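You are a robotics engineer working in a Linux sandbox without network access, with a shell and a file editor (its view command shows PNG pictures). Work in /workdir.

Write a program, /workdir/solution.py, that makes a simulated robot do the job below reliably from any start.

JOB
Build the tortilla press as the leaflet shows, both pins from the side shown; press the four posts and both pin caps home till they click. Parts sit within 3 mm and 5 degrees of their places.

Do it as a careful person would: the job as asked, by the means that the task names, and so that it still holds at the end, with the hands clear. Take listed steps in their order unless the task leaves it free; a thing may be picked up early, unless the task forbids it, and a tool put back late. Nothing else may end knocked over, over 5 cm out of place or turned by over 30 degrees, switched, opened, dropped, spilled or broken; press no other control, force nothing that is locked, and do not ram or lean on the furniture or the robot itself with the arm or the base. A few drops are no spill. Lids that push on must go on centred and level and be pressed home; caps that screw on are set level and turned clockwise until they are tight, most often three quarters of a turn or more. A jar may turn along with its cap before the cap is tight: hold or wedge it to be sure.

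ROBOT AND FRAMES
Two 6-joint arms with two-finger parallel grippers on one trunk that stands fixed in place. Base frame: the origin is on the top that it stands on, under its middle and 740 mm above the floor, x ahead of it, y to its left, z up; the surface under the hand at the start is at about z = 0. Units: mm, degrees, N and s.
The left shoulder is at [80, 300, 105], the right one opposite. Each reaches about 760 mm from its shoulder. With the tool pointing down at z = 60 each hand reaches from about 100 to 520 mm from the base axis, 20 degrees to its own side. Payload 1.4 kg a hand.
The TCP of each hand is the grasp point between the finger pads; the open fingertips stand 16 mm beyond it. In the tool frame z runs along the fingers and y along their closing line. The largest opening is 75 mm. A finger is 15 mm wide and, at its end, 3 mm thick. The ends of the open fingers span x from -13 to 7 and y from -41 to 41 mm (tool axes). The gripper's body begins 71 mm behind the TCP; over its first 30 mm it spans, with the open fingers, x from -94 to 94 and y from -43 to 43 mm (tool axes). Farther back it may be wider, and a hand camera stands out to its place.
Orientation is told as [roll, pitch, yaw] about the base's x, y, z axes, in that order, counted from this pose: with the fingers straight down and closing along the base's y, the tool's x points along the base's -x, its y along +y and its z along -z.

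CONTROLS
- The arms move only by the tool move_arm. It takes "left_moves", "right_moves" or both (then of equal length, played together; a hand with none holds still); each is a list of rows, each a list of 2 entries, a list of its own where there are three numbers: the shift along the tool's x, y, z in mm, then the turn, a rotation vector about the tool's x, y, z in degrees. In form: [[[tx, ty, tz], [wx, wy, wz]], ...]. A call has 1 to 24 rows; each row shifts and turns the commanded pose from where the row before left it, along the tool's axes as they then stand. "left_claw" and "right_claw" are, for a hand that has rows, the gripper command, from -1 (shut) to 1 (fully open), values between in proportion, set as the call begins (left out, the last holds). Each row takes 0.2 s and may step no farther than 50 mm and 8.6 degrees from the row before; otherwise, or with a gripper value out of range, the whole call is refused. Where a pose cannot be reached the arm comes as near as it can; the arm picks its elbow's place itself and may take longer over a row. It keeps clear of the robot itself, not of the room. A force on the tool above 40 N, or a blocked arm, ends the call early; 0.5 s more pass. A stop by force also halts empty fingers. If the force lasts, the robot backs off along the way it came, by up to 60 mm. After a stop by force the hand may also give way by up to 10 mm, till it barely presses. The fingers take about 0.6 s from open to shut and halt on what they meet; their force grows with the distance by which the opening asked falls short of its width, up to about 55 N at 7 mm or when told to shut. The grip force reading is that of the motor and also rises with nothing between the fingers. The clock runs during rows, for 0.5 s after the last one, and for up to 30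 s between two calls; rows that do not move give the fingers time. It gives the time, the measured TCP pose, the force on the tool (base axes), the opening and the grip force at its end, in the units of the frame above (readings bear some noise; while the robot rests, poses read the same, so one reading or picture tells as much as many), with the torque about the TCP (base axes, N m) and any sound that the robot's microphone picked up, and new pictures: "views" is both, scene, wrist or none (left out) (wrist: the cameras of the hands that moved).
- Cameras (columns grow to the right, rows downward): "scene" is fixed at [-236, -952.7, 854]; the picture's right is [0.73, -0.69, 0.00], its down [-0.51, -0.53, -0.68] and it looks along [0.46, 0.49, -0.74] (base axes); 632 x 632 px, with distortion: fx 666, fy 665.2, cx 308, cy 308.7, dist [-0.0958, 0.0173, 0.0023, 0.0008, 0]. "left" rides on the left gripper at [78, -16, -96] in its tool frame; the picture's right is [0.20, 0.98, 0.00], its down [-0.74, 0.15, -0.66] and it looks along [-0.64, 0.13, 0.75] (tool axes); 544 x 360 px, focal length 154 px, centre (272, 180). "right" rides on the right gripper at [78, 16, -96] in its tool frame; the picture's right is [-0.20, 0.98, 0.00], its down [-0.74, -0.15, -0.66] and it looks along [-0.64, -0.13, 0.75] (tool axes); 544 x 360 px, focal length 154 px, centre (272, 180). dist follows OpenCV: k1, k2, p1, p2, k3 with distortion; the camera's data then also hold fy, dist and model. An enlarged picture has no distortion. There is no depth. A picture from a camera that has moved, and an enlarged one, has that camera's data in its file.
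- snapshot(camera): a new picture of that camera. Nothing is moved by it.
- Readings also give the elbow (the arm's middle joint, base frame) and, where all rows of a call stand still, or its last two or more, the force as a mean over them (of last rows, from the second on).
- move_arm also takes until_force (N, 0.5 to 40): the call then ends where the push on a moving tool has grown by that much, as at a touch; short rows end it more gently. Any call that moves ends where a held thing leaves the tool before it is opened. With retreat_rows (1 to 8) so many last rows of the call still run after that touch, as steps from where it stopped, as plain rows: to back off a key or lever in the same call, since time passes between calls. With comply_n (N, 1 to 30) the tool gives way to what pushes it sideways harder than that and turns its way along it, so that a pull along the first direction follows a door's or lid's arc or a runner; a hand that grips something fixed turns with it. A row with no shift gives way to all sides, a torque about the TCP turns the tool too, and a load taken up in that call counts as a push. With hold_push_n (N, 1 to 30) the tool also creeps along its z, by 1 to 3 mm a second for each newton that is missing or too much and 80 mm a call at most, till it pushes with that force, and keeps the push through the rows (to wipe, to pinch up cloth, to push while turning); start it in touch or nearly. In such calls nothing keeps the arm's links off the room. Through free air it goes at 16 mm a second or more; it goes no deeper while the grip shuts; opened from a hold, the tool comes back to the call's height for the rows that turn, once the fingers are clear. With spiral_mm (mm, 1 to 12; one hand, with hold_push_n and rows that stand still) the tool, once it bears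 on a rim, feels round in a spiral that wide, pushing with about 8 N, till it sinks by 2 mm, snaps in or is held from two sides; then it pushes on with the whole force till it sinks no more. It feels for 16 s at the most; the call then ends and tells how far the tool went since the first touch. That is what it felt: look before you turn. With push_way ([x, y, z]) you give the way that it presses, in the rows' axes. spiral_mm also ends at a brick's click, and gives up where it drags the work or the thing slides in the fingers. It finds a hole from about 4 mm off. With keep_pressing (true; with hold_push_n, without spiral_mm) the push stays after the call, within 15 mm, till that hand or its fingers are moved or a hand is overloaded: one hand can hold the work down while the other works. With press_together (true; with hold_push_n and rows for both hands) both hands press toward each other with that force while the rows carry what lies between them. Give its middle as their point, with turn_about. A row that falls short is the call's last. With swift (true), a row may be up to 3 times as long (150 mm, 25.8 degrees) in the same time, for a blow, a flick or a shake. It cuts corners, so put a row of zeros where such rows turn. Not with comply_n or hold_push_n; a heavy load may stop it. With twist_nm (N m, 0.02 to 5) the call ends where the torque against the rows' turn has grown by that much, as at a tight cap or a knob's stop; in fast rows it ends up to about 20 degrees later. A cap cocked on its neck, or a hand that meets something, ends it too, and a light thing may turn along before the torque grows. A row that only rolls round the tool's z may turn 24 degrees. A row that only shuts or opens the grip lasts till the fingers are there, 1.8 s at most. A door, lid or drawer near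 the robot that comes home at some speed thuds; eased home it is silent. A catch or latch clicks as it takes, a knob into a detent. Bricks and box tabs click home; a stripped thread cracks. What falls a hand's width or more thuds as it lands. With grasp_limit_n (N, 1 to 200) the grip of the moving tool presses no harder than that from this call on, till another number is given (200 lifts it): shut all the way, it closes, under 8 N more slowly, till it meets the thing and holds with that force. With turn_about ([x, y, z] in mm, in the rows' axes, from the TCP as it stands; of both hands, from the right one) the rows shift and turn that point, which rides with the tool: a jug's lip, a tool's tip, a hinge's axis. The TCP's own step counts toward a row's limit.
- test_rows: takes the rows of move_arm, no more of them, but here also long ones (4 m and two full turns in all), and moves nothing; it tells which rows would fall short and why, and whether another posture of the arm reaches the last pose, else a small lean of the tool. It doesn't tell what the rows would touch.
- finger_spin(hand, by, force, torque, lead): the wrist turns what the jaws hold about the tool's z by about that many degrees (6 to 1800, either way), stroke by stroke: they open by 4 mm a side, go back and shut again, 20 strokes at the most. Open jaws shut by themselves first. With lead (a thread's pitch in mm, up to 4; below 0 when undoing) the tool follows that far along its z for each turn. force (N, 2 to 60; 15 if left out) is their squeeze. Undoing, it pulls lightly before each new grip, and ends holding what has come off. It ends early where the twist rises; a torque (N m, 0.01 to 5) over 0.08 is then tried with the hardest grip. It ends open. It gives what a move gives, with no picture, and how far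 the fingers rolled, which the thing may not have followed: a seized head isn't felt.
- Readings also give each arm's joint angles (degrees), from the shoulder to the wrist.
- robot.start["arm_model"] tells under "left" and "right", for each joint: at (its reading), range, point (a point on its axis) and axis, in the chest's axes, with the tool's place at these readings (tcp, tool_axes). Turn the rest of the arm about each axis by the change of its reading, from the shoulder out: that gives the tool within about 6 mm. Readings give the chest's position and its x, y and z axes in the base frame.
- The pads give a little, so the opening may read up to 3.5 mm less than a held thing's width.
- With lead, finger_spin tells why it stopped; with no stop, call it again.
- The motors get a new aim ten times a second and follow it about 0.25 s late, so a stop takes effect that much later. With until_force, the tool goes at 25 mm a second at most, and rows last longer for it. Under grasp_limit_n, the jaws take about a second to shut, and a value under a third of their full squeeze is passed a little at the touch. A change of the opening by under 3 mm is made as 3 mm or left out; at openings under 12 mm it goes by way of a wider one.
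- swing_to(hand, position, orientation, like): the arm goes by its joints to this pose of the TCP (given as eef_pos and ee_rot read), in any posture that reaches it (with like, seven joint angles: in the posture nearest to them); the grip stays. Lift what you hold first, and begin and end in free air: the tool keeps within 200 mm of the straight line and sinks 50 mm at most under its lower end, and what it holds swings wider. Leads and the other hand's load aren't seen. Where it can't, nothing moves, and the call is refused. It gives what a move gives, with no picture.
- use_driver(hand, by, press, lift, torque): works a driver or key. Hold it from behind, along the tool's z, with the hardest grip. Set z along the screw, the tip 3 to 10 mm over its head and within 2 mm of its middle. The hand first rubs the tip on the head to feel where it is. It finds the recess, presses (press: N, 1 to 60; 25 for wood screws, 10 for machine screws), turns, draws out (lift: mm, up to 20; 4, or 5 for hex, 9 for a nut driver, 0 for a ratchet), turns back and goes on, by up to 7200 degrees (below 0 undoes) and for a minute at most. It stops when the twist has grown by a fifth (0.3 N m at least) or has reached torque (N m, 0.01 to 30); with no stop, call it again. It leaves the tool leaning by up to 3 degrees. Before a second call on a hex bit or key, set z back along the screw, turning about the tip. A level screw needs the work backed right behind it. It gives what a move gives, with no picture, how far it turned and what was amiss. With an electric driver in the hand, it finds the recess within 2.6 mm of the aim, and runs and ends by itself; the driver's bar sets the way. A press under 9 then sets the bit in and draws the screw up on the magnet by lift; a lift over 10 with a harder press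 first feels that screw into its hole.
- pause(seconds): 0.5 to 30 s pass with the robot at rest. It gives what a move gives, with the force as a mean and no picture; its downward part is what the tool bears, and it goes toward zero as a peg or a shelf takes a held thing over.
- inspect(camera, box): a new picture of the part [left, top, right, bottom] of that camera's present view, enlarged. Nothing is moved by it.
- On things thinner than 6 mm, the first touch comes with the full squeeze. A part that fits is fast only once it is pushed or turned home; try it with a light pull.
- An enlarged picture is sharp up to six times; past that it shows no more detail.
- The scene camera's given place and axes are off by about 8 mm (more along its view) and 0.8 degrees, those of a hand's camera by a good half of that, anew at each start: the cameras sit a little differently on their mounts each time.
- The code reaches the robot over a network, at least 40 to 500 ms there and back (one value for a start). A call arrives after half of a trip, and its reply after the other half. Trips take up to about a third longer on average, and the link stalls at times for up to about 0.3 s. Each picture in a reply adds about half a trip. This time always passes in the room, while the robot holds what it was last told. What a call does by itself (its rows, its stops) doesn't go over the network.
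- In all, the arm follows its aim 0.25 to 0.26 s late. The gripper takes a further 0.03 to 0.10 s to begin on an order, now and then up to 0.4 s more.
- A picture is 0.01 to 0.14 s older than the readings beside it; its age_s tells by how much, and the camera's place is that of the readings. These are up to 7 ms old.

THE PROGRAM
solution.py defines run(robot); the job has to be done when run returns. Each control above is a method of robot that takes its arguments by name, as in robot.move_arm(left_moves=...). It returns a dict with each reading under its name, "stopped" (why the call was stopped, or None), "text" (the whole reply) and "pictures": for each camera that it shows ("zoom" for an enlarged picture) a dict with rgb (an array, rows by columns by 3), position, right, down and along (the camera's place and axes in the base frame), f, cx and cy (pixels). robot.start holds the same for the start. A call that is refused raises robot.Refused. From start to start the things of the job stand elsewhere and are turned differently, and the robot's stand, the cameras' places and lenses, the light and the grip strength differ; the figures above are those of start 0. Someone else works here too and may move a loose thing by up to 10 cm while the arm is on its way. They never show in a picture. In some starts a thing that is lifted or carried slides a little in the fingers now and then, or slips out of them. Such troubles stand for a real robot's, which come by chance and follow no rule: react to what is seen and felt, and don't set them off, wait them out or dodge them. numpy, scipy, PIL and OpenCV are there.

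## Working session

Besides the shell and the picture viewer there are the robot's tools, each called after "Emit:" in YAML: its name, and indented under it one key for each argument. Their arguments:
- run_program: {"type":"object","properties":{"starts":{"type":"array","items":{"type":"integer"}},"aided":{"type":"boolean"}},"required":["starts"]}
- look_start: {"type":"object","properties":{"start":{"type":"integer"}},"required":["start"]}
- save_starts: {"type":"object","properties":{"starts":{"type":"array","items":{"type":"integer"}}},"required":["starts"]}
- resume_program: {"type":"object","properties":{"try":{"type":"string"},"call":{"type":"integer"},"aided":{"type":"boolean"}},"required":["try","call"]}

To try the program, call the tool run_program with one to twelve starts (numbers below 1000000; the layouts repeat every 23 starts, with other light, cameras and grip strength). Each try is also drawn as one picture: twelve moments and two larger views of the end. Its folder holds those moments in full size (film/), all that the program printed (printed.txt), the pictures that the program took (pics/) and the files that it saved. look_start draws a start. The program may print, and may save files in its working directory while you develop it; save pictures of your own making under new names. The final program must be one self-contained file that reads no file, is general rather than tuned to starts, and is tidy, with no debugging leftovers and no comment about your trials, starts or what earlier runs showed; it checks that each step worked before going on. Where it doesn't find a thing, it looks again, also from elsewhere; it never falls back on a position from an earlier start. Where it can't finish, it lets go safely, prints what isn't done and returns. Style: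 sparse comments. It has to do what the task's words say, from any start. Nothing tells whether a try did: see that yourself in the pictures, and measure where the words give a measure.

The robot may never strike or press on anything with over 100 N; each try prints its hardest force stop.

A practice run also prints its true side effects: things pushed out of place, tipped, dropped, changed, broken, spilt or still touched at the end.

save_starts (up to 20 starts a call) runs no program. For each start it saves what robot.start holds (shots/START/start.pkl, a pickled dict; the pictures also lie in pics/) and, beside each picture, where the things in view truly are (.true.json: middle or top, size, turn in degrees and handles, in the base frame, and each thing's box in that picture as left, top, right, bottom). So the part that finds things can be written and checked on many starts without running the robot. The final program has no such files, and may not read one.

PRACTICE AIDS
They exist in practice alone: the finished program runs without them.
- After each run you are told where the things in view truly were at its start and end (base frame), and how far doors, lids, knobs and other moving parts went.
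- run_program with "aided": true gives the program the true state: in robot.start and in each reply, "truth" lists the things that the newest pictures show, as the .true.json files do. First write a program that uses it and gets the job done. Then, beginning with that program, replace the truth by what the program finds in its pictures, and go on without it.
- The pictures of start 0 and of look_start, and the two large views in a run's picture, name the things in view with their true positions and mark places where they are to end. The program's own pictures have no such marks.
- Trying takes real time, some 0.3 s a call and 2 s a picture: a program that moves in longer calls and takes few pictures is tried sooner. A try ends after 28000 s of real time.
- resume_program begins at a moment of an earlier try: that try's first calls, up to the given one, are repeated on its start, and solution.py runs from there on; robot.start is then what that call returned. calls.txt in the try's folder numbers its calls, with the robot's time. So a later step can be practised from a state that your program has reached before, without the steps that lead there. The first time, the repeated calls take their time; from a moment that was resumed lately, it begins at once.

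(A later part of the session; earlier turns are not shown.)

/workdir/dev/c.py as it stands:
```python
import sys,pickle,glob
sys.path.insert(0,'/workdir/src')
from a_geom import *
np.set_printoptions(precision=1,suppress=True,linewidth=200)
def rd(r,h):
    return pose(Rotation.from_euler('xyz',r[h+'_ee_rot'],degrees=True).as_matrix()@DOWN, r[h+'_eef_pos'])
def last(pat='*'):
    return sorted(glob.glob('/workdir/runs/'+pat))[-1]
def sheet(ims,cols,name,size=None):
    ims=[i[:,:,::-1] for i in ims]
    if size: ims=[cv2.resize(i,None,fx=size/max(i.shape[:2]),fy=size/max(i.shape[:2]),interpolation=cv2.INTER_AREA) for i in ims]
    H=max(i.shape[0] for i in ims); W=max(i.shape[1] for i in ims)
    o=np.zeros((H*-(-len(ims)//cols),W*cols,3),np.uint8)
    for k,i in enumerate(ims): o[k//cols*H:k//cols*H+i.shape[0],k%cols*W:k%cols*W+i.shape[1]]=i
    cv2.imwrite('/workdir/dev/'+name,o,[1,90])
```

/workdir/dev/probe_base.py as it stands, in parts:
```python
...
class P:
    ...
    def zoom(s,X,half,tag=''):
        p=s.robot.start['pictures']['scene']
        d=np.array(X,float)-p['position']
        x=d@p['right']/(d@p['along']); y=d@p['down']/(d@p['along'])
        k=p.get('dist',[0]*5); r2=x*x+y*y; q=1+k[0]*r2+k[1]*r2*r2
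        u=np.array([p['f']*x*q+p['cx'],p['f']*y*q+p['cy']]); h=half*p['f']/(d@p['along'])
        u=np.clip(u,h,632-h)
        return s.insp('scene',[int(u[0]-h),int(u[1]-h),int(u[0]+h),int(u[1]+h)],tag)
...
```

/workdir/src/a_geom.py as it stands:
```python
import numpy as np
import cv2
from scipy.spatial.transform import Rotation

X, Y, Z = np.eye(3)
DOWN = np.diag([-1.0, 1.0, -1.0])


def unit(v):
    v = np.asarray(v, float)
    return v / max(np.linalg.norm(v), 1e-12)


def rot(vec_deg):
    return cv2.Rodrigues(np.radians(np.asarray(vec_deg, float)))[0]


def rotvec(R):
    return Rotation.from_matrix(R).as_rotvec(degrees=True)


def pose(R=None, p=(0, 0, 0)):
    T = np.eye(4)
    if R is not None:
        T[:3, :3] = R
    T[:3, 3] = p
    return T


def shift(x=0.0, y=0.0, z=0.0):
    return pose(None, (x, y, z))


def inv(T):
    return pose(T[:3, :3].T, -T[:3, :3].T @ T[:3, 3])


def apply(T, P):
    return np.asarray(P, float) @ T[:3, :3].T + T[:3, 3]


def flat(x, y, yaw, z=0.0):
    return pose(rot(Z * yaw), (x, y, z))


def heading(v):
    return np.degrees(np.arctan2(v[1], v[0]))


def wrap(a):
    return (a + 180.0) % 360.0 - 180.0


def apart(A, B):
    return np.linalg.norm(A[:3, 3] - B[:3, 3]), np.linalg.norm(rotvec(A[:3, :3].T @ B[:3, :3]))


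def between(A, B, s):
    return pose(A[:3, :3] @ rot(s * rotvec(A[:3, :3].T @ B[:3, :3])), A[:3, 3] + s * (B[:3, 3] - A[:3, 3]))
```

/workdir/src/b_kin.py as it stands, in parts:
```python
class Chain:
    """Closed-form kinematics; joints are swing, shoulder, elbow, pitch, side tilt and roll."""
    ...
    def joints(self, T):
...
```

Emit:
run_program:
  starts: [13]
  aided: true

```text
start 13: the program ran to its end; ended at 214 s after 164 calls; force stops 0; side effects: none; picture: runs/007_start13/film.png
truly, at the start (base frame, mm): press base middle [340.0, 70.0, 14.0], turned -90.0 degrees; press lid middle [290.0, 314.0, 21.0], turned -2.0 degrees; press lever middle [425.0, 349.0, 25.0], turned 2.0 degrees; hinge pin middle [186.0, -273.0, 22.0], turned 5.0 degrees; hinge pin middle [240.0, -268.0, 22.0], turned 5.0 degrees; short post middle [155.0, 196.0, 8.0], turned -51.0 degrees; short post middle [126.0, -93.0, 8.0], turned 45.0 degrees; tall post middle [469.0, -247.0, 8.0], turned -49.0 degrees; tall post middle [139.0, 40.0, 8.0], turned -137.0 degrees; pin cap middle [290.0, -225.0, 17.0], turned -175.0 degrees; pin cap middle [295.0, -285.0, 17.0], turned -175.0 degrees; pin board middle [240.0, -265.0, 11.0], turned -85.0 degrees; cactus jelly jar middle [320.0, 495.0, 41.0], turned -90.0 degrees; post rack middle [255.0, -95.0, 10.0], turned -90.0 degrees; cactus jelly jar middle [210.0, 495.0, 41.0], turned -90.0 degrees; tortilla press leaflet middle [595.0, 33.0, 133.0], turned -89.0 degrees
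truly, at the end (base frame, mm): press base middle [340.0, 70.0, 14.0], turned -90.0 degrees; press lid middle [290.0, 314.0, 21.0], turned -2.0 degrees; press lever middle [425.0, 349.0, 25.0], turned 2.0 degrees; hinge pin middle [186.0, -273.0, 22.0], turned 5.0 degrees; hinge pin middle [240.0, -268.0, 22.0], turned 5.0 degrees; short post middle [155.0, 196.0, 8.0], turned -51.0 degrees; short post middle [126.0, -93.0, 8.0], turned 45.0 degrees; tall post middle [469.0, -247.0, 8.0], turned -49.0 degrees; tall post middle [139.0, 40.0, 8.0], turned -137.0 degrees; pin cap middle [290.0, -225.0, 17.0], turned -175.0 degrees; pin cap middle [295.0, -285.0, 17.0], turned -175.0 degrees; pin board middle [240.0, -265.0, 11.0], turned -85.0 degrees; cactus jelly jar middle [320.0, 495.0, 41.0], turned -90.0 degrees; cactus jelly jar middle [210.0, 495.0, 41.0], turned -90.0 degrees; post rack middle [255.0, -95.0, 10.0], turned -90.0 degrees; tortilla press leaflet middle [595.0, 33.0, 133.0], turned -89.0 degrees
unreachable A [ 56.  62.  10. 107.   0.  16.]
unreachable var [53. 49. 39. 93.  0. 53.]
unreachable var [ 61.  58.  20. 101.   0. -29.]
unreachable var [ 41.  84. -24. 120.   0.  41.]
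unreachable var [ 35.  67.  10. 101.  20.  95.]
unreachable var [-29.  64.  11. 106.   0. -29.]
```

```bash
cd /workdir/dev; python3 -c "
from c import *
print(last())
L=pickle.load(open(last()+'/log.pkl','rb'))
ims=[];prev=''
for i,(tag,h,c,r) in enumerate(L):
    if isinstance(c,dict) and (tag not in('wz','base') or (prev=='var' and h=='right' and i%3==0)): ims.append(r['pictures']['zoom']['rgb']); print(i,tag,end='; ')
    prev=tag
sheet(ims,5,'o.jpg',380)
"
```

```text
/workdir/runs/007_start13
2 fingers; 48 wz; 54 wz; 61 pin board; 63 pin board; 65 pin board; 67 post rack; 69 post rack; 71 post rack; 73 tall post; 75 tall post; 77 tall post; 79 short post; 81 short post; 83 short post; 87 fingers; 152 press lid; 154 press lid; 156 press lid; 158 press lever; 160 press lever; 162 press lever; 
```

View /workdir/dev/o.jpg

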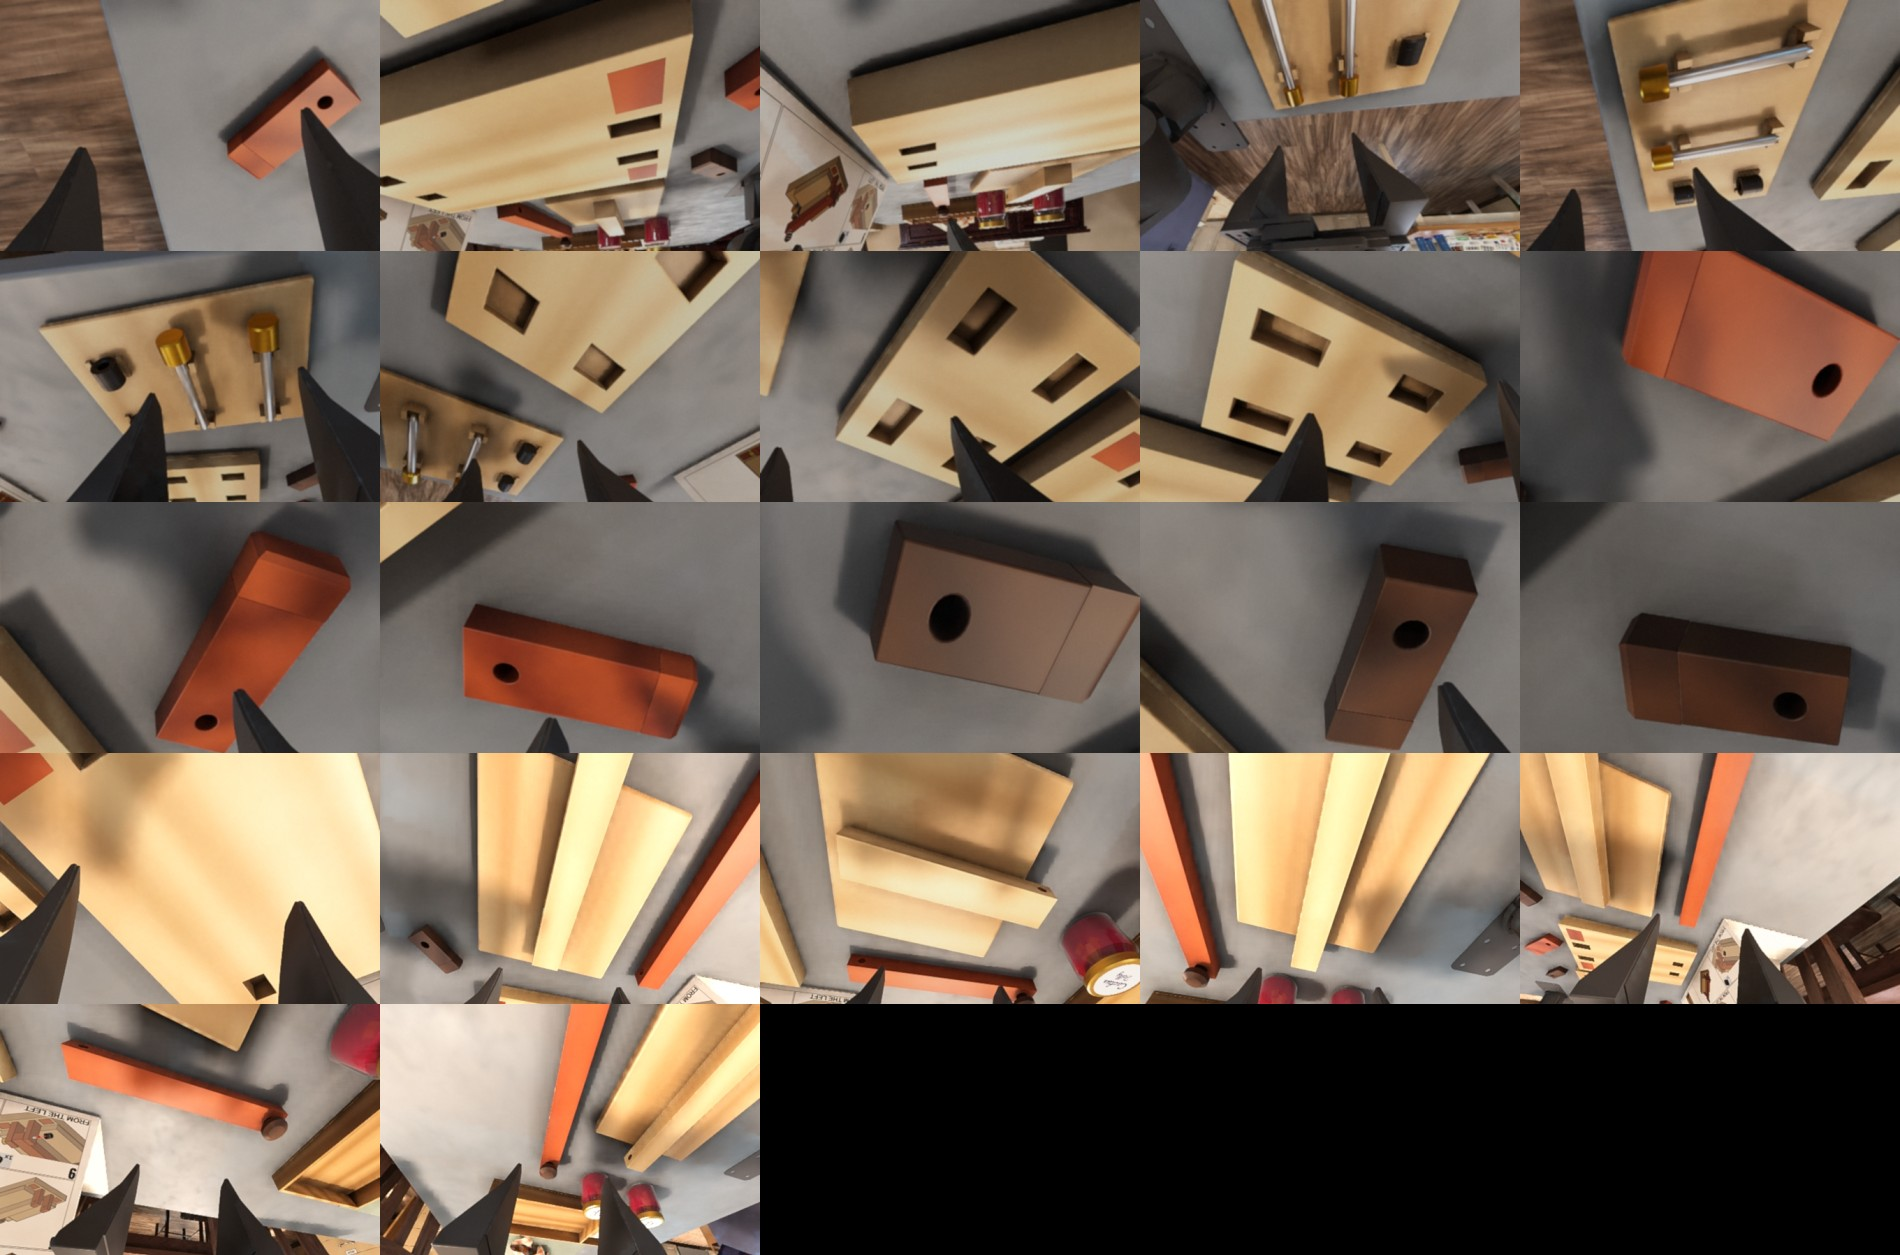

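```bash
cd /workdir; cat > src/c_shapes.py <<'E'


class Shape:
    """Edges to be seen, and convex solids that hide things and stand in the way."""
    STEP = 0.7

    def __init__(self):
        self.edges = np.zeros((0, 13))
        self.solids, self.rods = [], []

    def add(self, P, D, n1, n2, weight):
        parts = [np.broadcast_to(v, P.shape) for v in (P, D, n1, n2)]
        self.edges = np.vstack([self.edges, np.hstack(parts + [np.full((len(P), 1), weight)])])

    def line(self, a, b, n1, n2, weight=1.0):
        a, b = np.array(a, float), np.array(b, float)
        s = np.arange(0.4, np.linalg.norm(b - a) - 0.3, self.STEP)
        if weight:
            self.add(a + np.outer(s, unit(b - a)), unit(b - a), n1, n2, weight)
        return self

    def patch(self, x, y, z, length, width, weight=1.0):
        C = [(x + a * length / 2, y + b * width / 2, z) for a, b in ((1, 1), (-1, 1), (-1, -1), (1, -1))]
        for i in range(4):
            self.line(C[i - 1], C[i], Z, Z, weight)
        return self

    def ring(self, centre, normal, radius, rim=False, weight=1.0):
        radial = spokes(normal, int(2 * np.pi * radius / self.STEP))
        self.add(centre + radius * radial, np.cross(normal, radial), normal, radial if rim else normal, weight)
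        return self

    def solid(self, corners):
        self.solids.append(Solid(corners))
        return self

    def box(self, lo, hi, under=0.0):
        ends = np.array([lo, hi], float)
        for k in range(3):
            i, j = (k + 1) % 3, (k + 2) % 3
            for si in (0, 1):
                for sj in (0, 1):
                    ab = ends.copy()
                    ab[:, i], ab[:, j] = ends[si, i], ends[sj, j]
                    n1, n2 = np.eye(3)[i] * (2 * si - 1), np.eye(3)[j] * (2 * sj - 1)
                    self.line(ab[0], ab[1], n1, n2, under if n1[2] + n2[2] < 0 else 1.0)
        return self.solid(corners_of(lo, hi))

    def rod(self, a, b, ra, rb=None):
        a, b, rb = np.array(a, float), np.array(b, float), rb or ra
        self.rods.append((a, b, ra, rb))
        radial = spokes(unit(b - a), 12)
        return self.solid(np.vstack([a + ra * radial, b + rb * radial]))

    def joined(self, other, T):
        s, e = Shape(), other.edges
        turned = [e[:, k:k + 3] @ T[:3, :3].T for k in (3, 6, 9)]
        s.edges = np.vstack([self.edges, np.hstack([apply(T, e[:, :3])] + turned + [e[:, 12:]])])
        s.solids = self.solids + [Solid(apply(T, b.corners)) for b in other.solids]
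        s.rods = self.rods + [(apply(T, a), apply(T, b), ra, rb) for a, b, ra, rb in other.rods]
        return s

    def corners(self):
        return np.vstack([s.corners for s in self.solids])

    def outline(self, eye):
        e = self.edges
        ray = eye - e[:, :3]
        ray /= np.linalg.norm(ray, axis=1, keepdims=True)
        f1, f2 = (ray * e[:, 6:9]).sum(1), (ray * e[:, 9:12]).sum(1)
        drawn = (e[:, 6:9] == e[:, 9:12]).all(1)
        keep = np.maximum(f1, f2) > np.where(drawn, 0.2, 0.0)
        weight = e[:, 12] * np.where(~drawn & (np.minimum(f1, f2) > 0), 0.6, 1.0)
        P, D, W = [e[keep, :3]], [e[keep, 3:6]], [weight[keep]]
        for a, b, ra, rb in self.rods:
            axis, length = unit(b - a), np.linalg.norm(b - a)
            along = (eye - a) @ axis
            off = eye - a - along * axis
            c = (ra + (rb - ra) * along / length) / max(np.linalg.norm(off), 1e-6)
            s = np.arange(0.3, length, self.STEP)[:, None] / length
            for side in (-1, 1) if abs(c) < 0.95 else ():
                n = c * unit(off) + side * np.sqrt(1 - c * c) * np.cross(axis, unit(off))
                p, q = a + ra * n, b + rb * n
                P.append(p + s * (q - p))
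                D.append(np.tile(unit(q - p), (len(s), 1)))
                W.append(np.ones(len(s)))
        return np.vstack(P), np.vstack(D), np.concatenate(W)


class Solid:
    def __init__(self, corners):
        self.corners = np.array(corners, float)
        planes = np.unique(ConvexHull(self.corners).equations.round(4), axis=0)
        self.normals, self.offsets = planes[:, :3], planes[:, 3]
        self.centre = self.corners.mean(0)
        self.radius = np.linalg.norm(self.corners - self.centre, axis=1).max()

    def distance(self, P):
        return (P @ self.normals.T + self.offsets).max(-1)

    def hides(self, eye, P, margin):
        a = eye @ self.normals.T + self.offsets - margin
        slope = P @ self.normals.T + self.offsets - margin - a
        t = -a / np.where(np.abs(slope) < 1e-9, 1e-9, slope)
        enter, leave = np.where(slope <= -1e-9, t, 0).max(1), np.where(slope > -1e-9, t, 1).min(1)
        return np.maximum(enter, 0) < np.minimum(leave, 1)


def corners_of(lo, hi):
    return np.array([(x, y, z) for x in (lo[0], hi[0]) for y in (lo[1], hi[1]) for z in (lo[2], hi[2])], float)


def spokes(axis, n):
    u = unit(np.cross(axis, Z if abs(axis[2]) < 0.9 else X))
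    t = np.arange(n)[:, None] * 2 * np.pi / n
    return np.cos(t) * u + np.sin(t) * np.cross(axis, u)


# Every part has the axes that it has in the built press: x from the red marks to the hinge, z up.
DECK, SOCKET_DEPTH, POST_Y = 26.0, 16.0, 23.7
HINGE_X, FULCRUM_X = 100.2, -104.5


def base_shape():
    s = Shape().box((-130, -82, 0), (130, 82, DECK))
    for side in (-1, 1):
        s.patch(HINGE_X, side * POST_Y, DECK, 25.2, 17.2, 2.0)
        s.patch(FULCRUM_X, side * POST_Y, DECK, 33.2, 17.2, 2.0)
        s.patch(-107.5, side * 58, DECK + 0.5, 26, 32, 2.0)
    return s


def post_shape(width, height):
    w, bevel = width / 2, 2.0
    s = Shape().box((-w, -8, bevel), (w, 8, height), under=0.4)
    foot = corners_of((bevel - w, bevel - 8, 0), (w - bevel, 8 - bevel, 0))[[0, 2, 6, 4]]
    for i in range(4):
        s.line(foot[i - 1], foot[i], -Z, unit(unit(foot[i - 1] + foot[i]) - Z))
    for side in (-1, 1):
        s.ring(np.array([0, 8 * side, height - 14]), side * Y, 4.7, weight=2.0)
    return s.solid(np.vstack([foot, corners_of((-w, -8, bevel), (w, 8, bevel))[::2]]))


def lid_shape():
    s = Shape().box((-85, -80, 0), (85, 80, 18)).box((-71, -15, 18), (114, 15, 42))
    for side in (-1, 1):
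        s.ring(np.array([101, 15 * side, 30]), side * Y, 4.7, weight=2.0)
    return s


def lever_shape():
    s = Shape().box((-14, -15, 0), (247, 15, 24))
    for side in (-1, 1):
        s.ring(np.array([0, 15 * side, 12]), side * Y, 4.7, weight=2.0)
    return s.solid(np.vstack([(232, 0, z) + 15 * spokes(Z, 10) for z in (24, 49)]))


def pin_shape():
    s = Shape().rod(-8 * Y, 8 * Y, 9).rod(8 * Y, 78 * Y, 4).rod(78 * Y, 84 * Y, 4, 1.5)
    return s.ring(-8 * Y, -Y, 9, True).ring(8 * Y, Y, 9, True).ring(84 * Y, Y, 1.5, True)


def cap_shape():
    s = Shape().rod(-9 * Y, 9 * Y, 9)
    return s.ring(-9 * Y, -Y, 9, True).ring(9 * Y, Y, 9, True)


def rack_shape():
    s = Shape().box((-65, -55, 0), (65, 55, 20))
    for side in (-1, 1):
        s.patch(35, 30 * side, 20, 34.4, 18.4).patch(-35, 30 * side, 20, 26.4, 18.4)
    return s


def board_shape():
    return Shape().box((-85, -62, 0), (85, 62, 8))


def finger_solids(side):
    blade = [(7, 0, 16), (-4, 0, 16), (7, 3, 16), (-4, 3, 16), (8, 0, -50), (8, 22, -50), (-60, 0, -50), (-60, 22, -50), (-45, 0, -25), (-45, 8, -25)]
    root = [(-45, 0, -25), (-45, 8, -25)] + list(corners_of((-94, -6, -60), (8, 22, -46)))
    return [Solid(np.array(c) * (1, side, 1)) for c in (blade, root)]
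E
cat > src/d_vision.py <<'E'


class Thing:
    def __init__(self, name="", shape=None, T=None):
        self.name, self.shape, self.T = name, shape, T


class View:
    """A picture, taken by a camera that sits at mount on its carrier."""
    BINS = 12

    def __init__(self, picture, carrier, mount, screens=()):
        self.rgb, self.f = picture["rgb"], picture["f"]
        self.centre = np.array([picture["cx"], picture["cy"]]) - 0.5
        self.size = np.array(self.rgb.shape[1::-1])
        self.carrier, self.mount, self.screens = carrier, mount, list(screens)
        logs = np.log(cv2.GaussianBlur(self.rgb.astype(np.float32), (0, 0), 0.8) + 25)
        tones = logs @ np.float32([[0.33, 1.4, 0], [0.34, -1.4, 1.4], [0.33, 0, -1.4]])
        self.gx, self.gy = (cv2.Scharr(tones, cv2.CV_32F, *d, scale=1 / 32) for d in ((1, 0), (0, 1)))
        self.grain = max(0.006, 2.2 * float(np.median(np.linalg.norm(self.gx[::3, ::3], axis=2))))
        self.distances = None

    @property
    def T(self):
        return self.carrier.T @ self.mount

    def pixels(self, C):
        return self.f * C[..., :2] / np.maximum(C[..., 2:], 1.0) + self.centre

    def project(self, P):
        return self.pixels(apply(inv(self.T), P))

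    def inside(self, uv, border=2):
        return ((uv >= border) & (uv <= self.size - 1 - border)).all(-1)

    def hidden(self, P, own=None):
        out, eye = np.zeros(len(P), bool), self.T[:3, 3]
        for thing, margin in [(t, m) for t, m in self.screens if t is not own] + [(own, -0.1)] * (own is not None):
            back = inv(thing.T)
            e, Q = apply(back, eye), apply(back, P)
            rays = (Q - e) / np.linalg.norm(Q - e, axis=1, keepdims=True)
            for solid in thing.shape.solids:
                c = solid.centre - e
                near = ~out & (c @ c - np.maximum(rays @ c, 0) ** 2 < (solid.radius + 2 * abs(margin)) ** 2)
                if near.any():
                    out[near] = solid.hides(e, Q[near], margin)
        return out

    def samples(self, thing, spacing=4.0):
        """Points, directions and weights of the thing's edges that show."""
        rel = inv(self.T) @ thing.T
        P, D, W = thing.shape.outline(inv(rel)[:3, 3])
        C = apply(rel, P)
        uv = self.pixels(C)
        step = np.linalg.norm(self.pixels(apply(rel, P + Shape.STEP * D)) - uv, axis=1)
        step = np.where(self.inside(uv, 3) & (C[:, 2] > 20), step, 0)
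        keep = np.flatnonzero(np.diff(np.cumsum(step) // spacing, prepend=0))
        keep = keep[~self.hidden(apply(thing.T, P[keep]), thing)]
        return P[keep], D[keep], W[keep]

    def edge_distances(self):
        """For each direction, how far every pixel is from an edge that runs that way."""
        if self.distances is None:
            xx, yy, xy = ((a * b).sum(2) for a, b in ((self.gx, self.gx), (self.gy, self.gy), (self.gx, self.gy)))
            size = np.sqrt(np.hypot(xx - yy, 2 * xy)) * 20 / self.grain
            angle = 0.5 * np.arctan2(cv2.blur(2 * xy, (3, 3)), cv2.blur(xx - yy, (3, 3)))
            edge = cv2.Canny(np.int16(size * np.cos(angle)), np.int16(size * np.sin(angle)), 35, 70, L2gradient=True) > 0
            turn = angle * self.BINS / np.pi + self.BINS / 2
            masks = (edge & (np.abs((turn - k + self.BINS / 2) % self.BINS - self.BINS / 2) < 1.15) for k in range(self.BINS))
            self.distances = np.stack([cv2.distanceTransform(np.uint8(~m), cv2.DIST_L2, 3) for m in masks]).clip(0, 999)
        return self.distances

    def agreement(self, samples, poses, tolerance):
        """How well the sampled edges meet the picture's, for each of many poses."""
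        P, D, W = samples
        rel = np.float32(inv(self.T) @ poses)
        turn = rel[:, :3, :3].transpose(0, 2, 1)
        C = np.float32(P) @ turn + rel[:, None, :3, 3]
        uv = self.pixels(C)
        d = self.pixels(C + np.float32(D) @ turn) - uv
        k = np.rint(np.arctan2(d[..., 1], d[..., 0]) * self.BINS / np.pi).astype(int) % self.BINS
        at = np.clip(np.rint(uv), 0, self.size - 1).astype(int)
        gap = self.edge_distances()[k, at[..., 1], at[..., 0]]
        return np.where(self.inside(uv), 1 / (1 + (gap / tolerance) ** 2), 0.25) @ W / W.sum()

    def crossings(self, uv, normal, reach):
        """Offsets and strengths of the edges met along each normal."""
        s = np.arange(-reach - 1, reach + 2, dtype=np.float32)
        tangent = normal[:, ::-1] * (-1, 1)
        gx = gy = 0
        for k in (-1.5, 0, 1.5):
            at = np.float32(uv[:, None] + s[:, None] * normal[:, None] + k * tangent[:, None])
            gx = gx + cv2.remap(self.gx, at, None, cv2.INTER_LINEAR) / 3
            gy = gy + cv2.remap(self.gy, at, None, cv2.INTER_LINEAR) / 3
        g, skew = (np.linalg.norm(gx * d[:, :1, None] + gy * d[:, 1:, None], axis=2) for d in (normal, tangent))
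        a, b, c = g[:, :-2], g[:, 1:-1], g[:, 2:]
        clean = np.maximum(b - 1.5 * skew[:, 1:-1] - 0.3 * self.grain, 0) * ((b > a) & (b >= c))
        offset = s[1:-1] + np.clip((c - a) / np.maximum(4 * b - 2 * a - 2 * c, 1e-9), -0.5, 0.5)
        return offset, clean ** 2 / (clean ** 2 + 0.035 * clean + self.grain ** 2)


def nudges(V):
    T = np.tile(np.eye(4), (len(V), 1, 1))
    T[:, :3, :3], T[:, :3, 3] = Rotation.from_rotvec(V[:, 3:], degrees=True).as_matrix(), V[:, :3]
    return T


def nudge(v):
    return pose(rot(v[3:]), v[:3])


def twist(T):
    return np.concatenate([T[:3, 3], rotvec(T[:3, :3])])


def adjoint(T):
    A = np.zeros((6, 6))
    A[:3, :3] = A[3:, 3:] = T[:3, :3]
    A[:3, 3:] = np.radians(np.cross(T[:3, 3], T[:3, :3].T).T)
    return A


def search(view, thing, spreads, count=1500):
    """The best pose of the thing within the spreads, each a frame and six deviations in it."""
    samples = view.samples(thing)
    if len(samples[0]) < 8:
        return thing.T
    samples = [a[::1 + len(a) // 110] for a in samples]
    rng = np.random.default_rng(0)

    def poses(U):
        T = thing.T
        for i, (F, sigma) in enumerate(spreads):
            T = F @ nudges(U[:, 6 * i:6 * i + 6] * sigma) @ inv(F) @ T
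        return T

    U = rng.normal(size=(2 * count, 6 * len(spreads)))
    moved = [view.project(apply(T, samples[0])) - view.project(apply(thing.T, samples[0])) for T in poses(U[:20])]
    scatter = np.median(np.linalg.norm(moved, axis=2))
    U *= rng.uniform(0.2, 1.4, (len(U), 1))
    for scale in (0.4, 0.25, 0.14, 0.08, 0.04):
        score = view.agreement(samples, poses(U), max(1.5, 0.5 * scale * scatter)) - 0.004 * (U ** 2).sum(1)
        best = U[np.argsort(-score)[:30]]
        U = np.vstack([best, np.repeat(best, count // 30, 0) + scale * rng.normal(size=(count // 30 * 30, U.shape[1]))])
    return poses(best[:1])[0]


class Tie:
    """Holds b where it now is on a (None: in the room), within six deviations in the frame F."""

    def __init__(self, a, b, F, sigma):
        self.a, self.b, self.sigma = a or Thing(T=np.eye(4)), b, np.array(sigma, float)
        self.on_a, self.on_b = inv(self.a.T) @ F, inv(b.T) @ F

    def strain(self):
        return twist(inv(self.a.T @ self.on_a) @ self.b.T @ self.on_b) / self.sigma

    def rows(self):
        scale = 1 / self.sigma[:, None]
        return -self.strain(), [(self.a, -scale * adjoint(inv(self.on_a))), (self.b, scale * adjoint(inv(self.on_b)))]


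def edge_rows(view, thing, samples, width):
    P, D, W = samples
    rel = inv(view.T) @ thing.T
    C = apply(rel, P)
    depth = np.maximum(C[:, 2], 10)
    uv = view.pixels(C)
    d = view.pixels(apply(rel, P + 0.1 * D)) - uv
    normal = d[:, ::-1] * (1, -1) / np.maximum(np.linalg.norm(d, axis=1, keepdims=True), 1e-9)
    width = np.hypot(width, 0.18 * view.f / depth)
    offset, strength = view.crossings(uv, normal, int(2.5 * np.median(width)) + 1)
    like = strength * np.exp(-0.5 * (offset / width[:, None]) ** 2)
    pick = like.argmax(1)[:, None]
    miss, like = np.take_along_axis(offset, pick, 1)[:, 0], like.max(1)
    trust = like / (like + 0.08)
    G = np.column_stack([normal, -(normal * C[:, :2]).sum(1) / depth]) * (view.f / depth)[:, None] @ rel[:3, :3]
    scale = np.sqrt(W * trust * (0.3 + like)) / (2 * width)
    J = np.hstack([G, np.radians(np.cross(P, G))]) * scale[:, None]
    return miss * scale, [(thing, J), (view.carrier, -J @ adjoint(inv(thing.T) @ view.carrier.T))], trust * 1.08, miss


def fit(sights, free, ties, width=6.0):
    """Moves the free things till their edges meet the pictures'; gives each sight's share and count of edges met."""
    index = {id(t): 6 * i for i, t in enumerate(free)}
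    widths = np.geomspace(width, 0.8, max(2, int(np.log2(width / 0.8) * 1.3) + 1))
    for stage, w in enumerate(widths):
        if stage % 2 == 0 or w == widths[-1]:
            samples = [view.samples(thing) for view, thing in sights]
        for _ in range(3):
            blocks, quality = [tie.rows() for tie in ties], []
            for (view, thing), s in zip(sights, samples):
                quality.append((0.0, 0))
                if len(s[0]) >= 4:
                    r, terms, trust, _ = edge_rows(view, thing, s, w)
                    blocks.append((r, terms))
                    quality[-1] = (float(trust @ s[2] / s[2].sum()), int(trust.sum()))
            H, g = 1e-4 * np.eye(6 * len(free)), np.zeros(6 * len(free))
            for r, terms in blocks:
                J = np.zeros((len(r), len(g)))
                for t, part in terms:
                    if id(t) in index:
                        J[:, index[id(t)]:index[id(t)] + 6] += part
                H += J.T @ J
                g += J.T @ r
            for t, v in zip(free, np.linalg.solve(H, g).reshape(-1, 6)):
                t.T = t.T @ nudge(v)
    return quality


def camera_pose(picture):
    axes = np.column_stack([picture["right"], picture["down"], picture["along"]])
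    return pose(Rotation.from_matrix(axes).as_matrix(), picture["position"])
E
sed -i 's/^from scipy.spatial.transform import Rotation/from scipy.spatial import ConvexHull\nfrom scipy.spatial.transform import Rotation/' src/a_geom.py
cat >> dev/c.py <<'E'
for _f in sorted(glob.glob('/workdir/src/[b-z]_*.py')): exec(compile(open(_f).read(),_f,'exec'))
def draw(view,things,k=1,gain=1):
    im=cv2.resize(np.ascontiguousarray(view.rgb),None,fx=k,fy=k,interpolation=cv2.INTER_CUBIC)
    if gain!=1: im=np.uint8(255*(im/255.)**(1/gain))
    for t in things:
        s=view.samples(t)
        if len(s[0])<1: continue
        tr=edge_rows(view,t,s,0.8)[2]
        for u,w in zip(view.project(apply(t.T,s[0])),tr):
            cv2.circle(im,tuple(int(v) for v in ((u+.5)*k-.5)*16),16,(0,255,0) if w>.5 else (255,0,255),-1,cv2.LINE_AA,4)
    return im
E
cat > dev/t1.py <<'E'
from c import *
import time
L=pickle.load(open('../runs/007_start13/log.pkl','rb'))
S=pickle.load(open('../shots/13/start.pkl','rb'))
base=Thing('base',base_shape(),flat(340,70,0))
ims=[];out=[]
for i,(tag,h,c,r) in enumerate(L):
    if tag!='wz': prev=tag; continue
    ch=Chain(S['arm_model'][h],np.array(S['chest position']))
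    p=r['pictures']['zoom']; R=rd(c,h); hand=Thing(T=R.copy()); mount=inv(R)@camera_pose(p)
    scr=[]
    for sd in(-1,1):
        s=Shape(); s.solids=finger_solids(sd); scr.append((Thing('f',s,R@shift(0,sd*37.5,0)),4))
    t=time.time()
    v=View(p,hand,mount,scr)
    F=R@shift(*ch.wrist)
    tie=Tie(None,hand,F,[8,8,8,4,4,4])
    T=search(v,base,[(F,np.array([6,6,6,3,3,3]))])
    hand.T=base.T@inv(T)@hand.T
    for k,sd in enumerate((-1,1)): scr[k][0].T=hand.T@shift(0,sd*37.5,0)
    q=fit([(v,base)],[hand],[tie])
    print(i,h[0],prev,'%.2f %d'%q[0],ch.joints(R).round(),'d',hand.T[:3,3]-R[:3,3],rotvec(hand.T[:3,:3]@R[:3,:3].T),'dq',ch.joints(hand.T)-ch.joints(R))
    ims.append(draw(v,[base])); out.append((i,h,R,hand.T,mount,q[0]))
print(time.time()-t)
pickle.dump(out,open('t1.pkl','wb'))
sheet(ims[2::4],4,'o.jpg',400)
E
cd dev; python3 t1.py
```

```text
1 r base 0.89 48 [ 0. 25. 73. 82.  0.  1.] d [-5.6  2.   2.5] [-1.4  1.9  3.1] dq [ 1.3  0.6 -1.1  2.4 -1.4 -1.8]
5 r back 0.88 437 [48. 36. 59. 85.  0. 16.] d [ 1.9 -8.3 -0.3] [-2.8 -0.3  3.4] dq [ 0.2  1.  -1.3  2.2 -2.1 -3.2]
8 r back 0.88 435 [48. 36. 59. 85.  0. 17.] d [ 1.2 -7.4 -0.1] [-2.7 -0.4  3.5] dq [ 0.4  0.9 -1.2  2.  -2.1 -3.1]
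11 r back 0.87 436 [48. 37. 58. 85.  0. 17.] d [ 0.9 -7.6 -0.6] [-2.8 -0.3  3.5] dq [ 0.4  1.  -1.2  2.1 -2.1 -3.1]
14 r back 0.88 434 [48. 36. 58. 85.  0. 16.] d [ 2.9 -8.7  0. ] [-2.7 -0.4  3.3] dq [ 0.1  1.  -1.4  2.1 -2.1 -3.2]
17 r back 0.87 432 [48. 36. 61. 83.  0. 16.] d [ 2.6 -9.  -0.3] [-2.9 -0.3  3.3] dq [ 0.1  1.  -1.3  2.2 -2.2 -3.2]
20 r back 0.87 434 [48. 36. 61. 83.  0. 16.] d [ 2.2 -8.1 -0.1] [-2.7 -0.4  3.4] dq [ 0.2  1.  -1.3  2.1 -2.1 -3.2]
23 r backr 0.88 441 [48. 36. 61. 83. -0. 17.] d [ 1.2 -8.  -0.2] [-3.  -0.3  3.5] dq [ 0.4  1.  -1.4  2.3 -2.3 -3.1]
26 r backr 0.88 433 [48. 35. 61. 83.  0. 16.] d [ 2.2 -8.5  0.4] [-2.8 -0.4  3.3] dq [ 0.2  0.9 -1.3  2.2 -2.2 -3.2]
29 r backr 0.87 438 [48. 34. 64. 81. -0. 16.] d [ 2.4 -9.2 -0.3] [-3.  -0.2  3.3] dq [ 0.1  1.  -1.3  2.2 -2.1 -3.2]
32 r backr 0.87 437 [48. 33. 65. 80. -0. 17.] d [ 1.  -7.8 -0. ] [-2.9 -0.5  3.5] dq [ 0.4  0.8 -1.1  2.  -2.2 -3.2]
35 r backr 0.88 438 [48. 33. 65. 80. -0. 17.] d [ 2.2 -9.3  0.2] [-3.  -0.4  3.2] dq [ 0.2  0.9 -1.2  2.2 -2.3 -3.1]
38 r backr 0.88 435 [48. 34. 64. 80. -0. 16.] d [ 0.9 -7.9 -0.3] [-2.9 -0.4  3.6] dq [ 0.4  0.8 -1.   2.  -2.2 -3.2]
40 r down 0.87 438 [48. 34. 69. 76. -0. 16.] d [ 1.2 -8.6 -1.2] [-2.8 -0.   3.6] dq [ 0.2  0.9 -0.9  2.  -1.8 -3.4]
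42 r down 0.88 441 [48. 34. 73. 71. -0. 16.] d [ 1.5 -8.6 -0.9] [-2.7 -0.   3.6] dq [ 0.1  0.9 -1.   2.1 -1.8 -3.5]
44 r down 0.86 462 [48. 34. 77. 67. -0. 16.] d [ 1.3 -9.1 -0.2] [-2.9 -0.1  3.5] dq [ 0.2  0.9 -1.1  2.3 -2.  -3.4]
46 r var 0.89 360 [ 53.   2. 111.  38.  13. -25.] d [  7.3 -10.6  -8.3] [-3.6 -2.   2.2] dq [-0.6  1.1 -0.1  1.5 -2.1 -4.2]
48 r var 0.87 457 [ 46. -15. 130.  14.  28. -23.] d [  6.3  -7.4 -13.9] [-3.3 -2.4  1.2] dq [-0.5  1.3  0.4  1.1 -1.3 -4.7]
50 r var 0.87 389 [ 46. -12. 137.   4.  28. -22.] d [  6.5  -7.8 -13.2] [-3.3 -2.3  1.1] dq [-0.6  1.5  0.   1.4 -1.2 -4.7]
52 r var 0.88 284 [ 23.  19.  90.  31.  45. -43.] d [ 4.8 -9.  -8.7] [-3.4 -1.4  1.2] dq [-0.4  1.5 -2.   4.  -1.9 -4.9]
54 r var 0.89 267 [ 23.  21.  97.  23.  45. -43.] d [ 5.3 -9.  -9.8] [-3.2 -1.2  1.4] dq [-0.6  1.7 -2.   3.9 -1.5 -5. ]
56 r var 0.86 255 [ 30.  33.  68.  56.  24. -47.] d [  3.6 -10.1  -3.7] [-3.6 -0.7  2.5] dq [-0.2  1.7 -2.8  3.9 -2.3 -4.1]
58 r var 0.85 283 [ 39.  10. 107.  56.  19. 108.] d [-1.2 -2.6 -4.5] [-2.5 -2.1  2.9] dq [ 0.9  0.6 -0.9  1.1 -3.  -2.6]
86 l A 0.92 405 [-45.  21.  80.  78.  -0.  -4.] d [-2.5  1.8  1.1] [ 2.1 -1.6 -1.8] dq [-1.5 -0.3  0.3  0.4  2.6  0.3]
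90 l back 0.92 406 [-45.  21.  81.  78.  -0.  -4.] d [-1.2  3.1  1. ] [ 2.1 -1.5 -1.6] dq [-1.2 -0.3  0.2  0.5  2.6  0.4]
93 l back 0.92 404 [-45.  21.  81.  78.  -0.  -5.] d [-2.3  2.   1.2] [ 2.1 -1.7 -1.7] dq [-1.4 -0.4  0.3  0.4  2.6  0.3]
96 l back 0.92 404 [-44.  21.  80.  78.  -0.  -4.] d [-1.3  3.   1.3] [ 2.1 -1.7 -1.5] dq [-1.2 -0.4  0.3  0.4  2.6  0.3]
99 l back 0.92 404 [-44.  22.  80.  79.  -0.  -5.] d [-2.3  1.9  0.9] [ 2.1 -1.5 -1.8] dq [-1.4 -0.3  0.3  0.5  2.6  0.3]
102 l back 0.92 406 [-45.  22.  80.  79.  -0.  -5.] d [-1.6  2.9  0.8] [ 2.1 -1.5 -1.6] dq [-1.2 -0.3  0.3  0.4  2.6  0.3]
105 l back 0.92 408 [-45.  21.  81.  78.  -0.  -5.] d [-1.1  3.1  1. ] [ 2.1 -1.6 -1.5] dq [-1.2 -0.3  0.3  0.4  2.6  0.3]
108 l backr 0.92 402 [-45.  21.  80.  78.  -0.  -4.] d [-1.3  2.8  1.4] [ 2.1 -1.6 -1.5] dq [-1.2 -0.4  0.2  0.4  2.6  0.3]
111 l backr 0.92 403 [-45.  21.  80.  78.   0.  -5.] d [-2.2  2.   1.1] [ 2.2 -1.7 -1.8] dq [-1.5 -0.3  0.3  0.4  2.7  0.3]
114 l backr 0.92 402 [-44.  22.  80.  78.  -0.  -5.] d [-1.8  2.8  1.1] [ 2.3 -1.6 -1.6] dq [-1.3 -0.3  0.2  0.5  2.7  0.3]
117 l backr 0.92 405 [-45.  21.  81.  78.   0.  -5.] d [-1.6  2.6  1.2] [ 2.1 -1.7 -1.6] dq [-1.3 -0.4  0.3  0.4  2.7  0.3]
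120 l backr 0.92 407 [-45.  22.  80.  79.   0.  -4.] d [-2.4  2.   1.1] [ 2.1 -1.6 -1.8] dq [-1.5 -0.4  0.3  0.4  2.6  0.3]
123 l backr 0.92 405 [-44.  22.  80.  79.   0.  -5.] d [-1.3  3.2  1.2] [ 2.2 -1.6 -1.5] dq [-1.2 -0.4  0.3  0.4  2.7  0.3]
125 l down 0.92 406 [-45.  22.  84.  74.   0.  -5.] d [-1.3  3.3  1.1] [ 2.2 -1.6 -1.6] dq [-1.2 -0.4  0.3  0.4  2.7  0.3]
127 l down 0.92 405 [-44.  22.  89.  69.   0.  -5.] d [-1.8  2.3  1.6] [ 2.2 -1.6 -1.7] dq [-1.4 -0.3  0.2  0.6  2.7  0.3]
129 l down 0.92 406 [-45.  22.  92.  66.   0.  -5.] d [-0.9  3.5  1.7] [ 2.2 -1.7 -1.5] dq [-1.2 -0.4  0.2  0.5  2.8  0.3]
131 l var 0.87 389 [-40.  19.  86.  75.   0. -40.] d [-3.8 -0.6  0.1] [ 2.2 -1.6 -1.9] dq [-1.9 -0.2 -0.   0.4  2.7 -0. ]
133 l var 0.94 306 [-50.  19.  86.  75.   0.  39.] d [2.2 4.  2.4] [ 2.5 -2.  -1.5] dq [-0.9  0.1 -0.1  0.7  3.1  0.5]
135 l var 0.92 382 [-46.  -9. 118.  49. -20.  40.] d [ 1.5  6.5 -3.3] [ 2.4 -2.2 -0.7] dq [-0.8 -0.4  0.7  0.4  3.1  1.2]
137 l var 0.92 250 [-34. -23. 129.  36. -43.  41.] d [ 1.2  4.4 -8.6] [ 2.4 -1.9  0.3] dq [-0.9 -0.4  1.1 -0.1  3.2  1.3]
139 l var 0.92 314 [-33. -22. 137.  27. -43.  41.] d [ 1.6  5.3 -8.1] [ 2.2 -1.8  0.4] dq [-0.5 -0.4  1.1 -0.   2.8  1.5]
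141 l var 0.94 190 [-18.  21.  84.  52. -51.  61.] d [-0.3  3.7 -7.6] [ 3.1 -1.1 -0.4] dq [-0.6  0.1  0.1  1.   3.1  1.8]
143 l var 0.95 228 [-17.  22.  91.  44. -51.  61.] d [-1.   3.7 -7.5] [ 2.8 -1.2 -0.4] dq [-0.5 -0.1  0.6  0.5  2.8  1.7]
145 l var 0.94 232 [-26.  30.  70.  65. -27.  61.] d [ 0.   6.4 -2.4] [ 2.8 -1.3 -0.9] dq [-0.4 -0.3  0.5  0.5  2.9  1.4]
147 l var 0.95 224 [-19.  39.  62.  83. -20. -78.] d [-2.7 -4.7 -1.2] [ 2.2 -1.3 -1.9] dq [-1.6  0.3 -1.1  0.5  2.5  0.2]
149 l var 0.93 308 [-30.   5. 109.  67. -20. -90.] d [-0.7 -1.6 -2.1] [ 2.5 -1.8 -1.5] dq [-1.9  0.2 -0.9  0.3  3.1 -0.3]
0.19606447219848633
```

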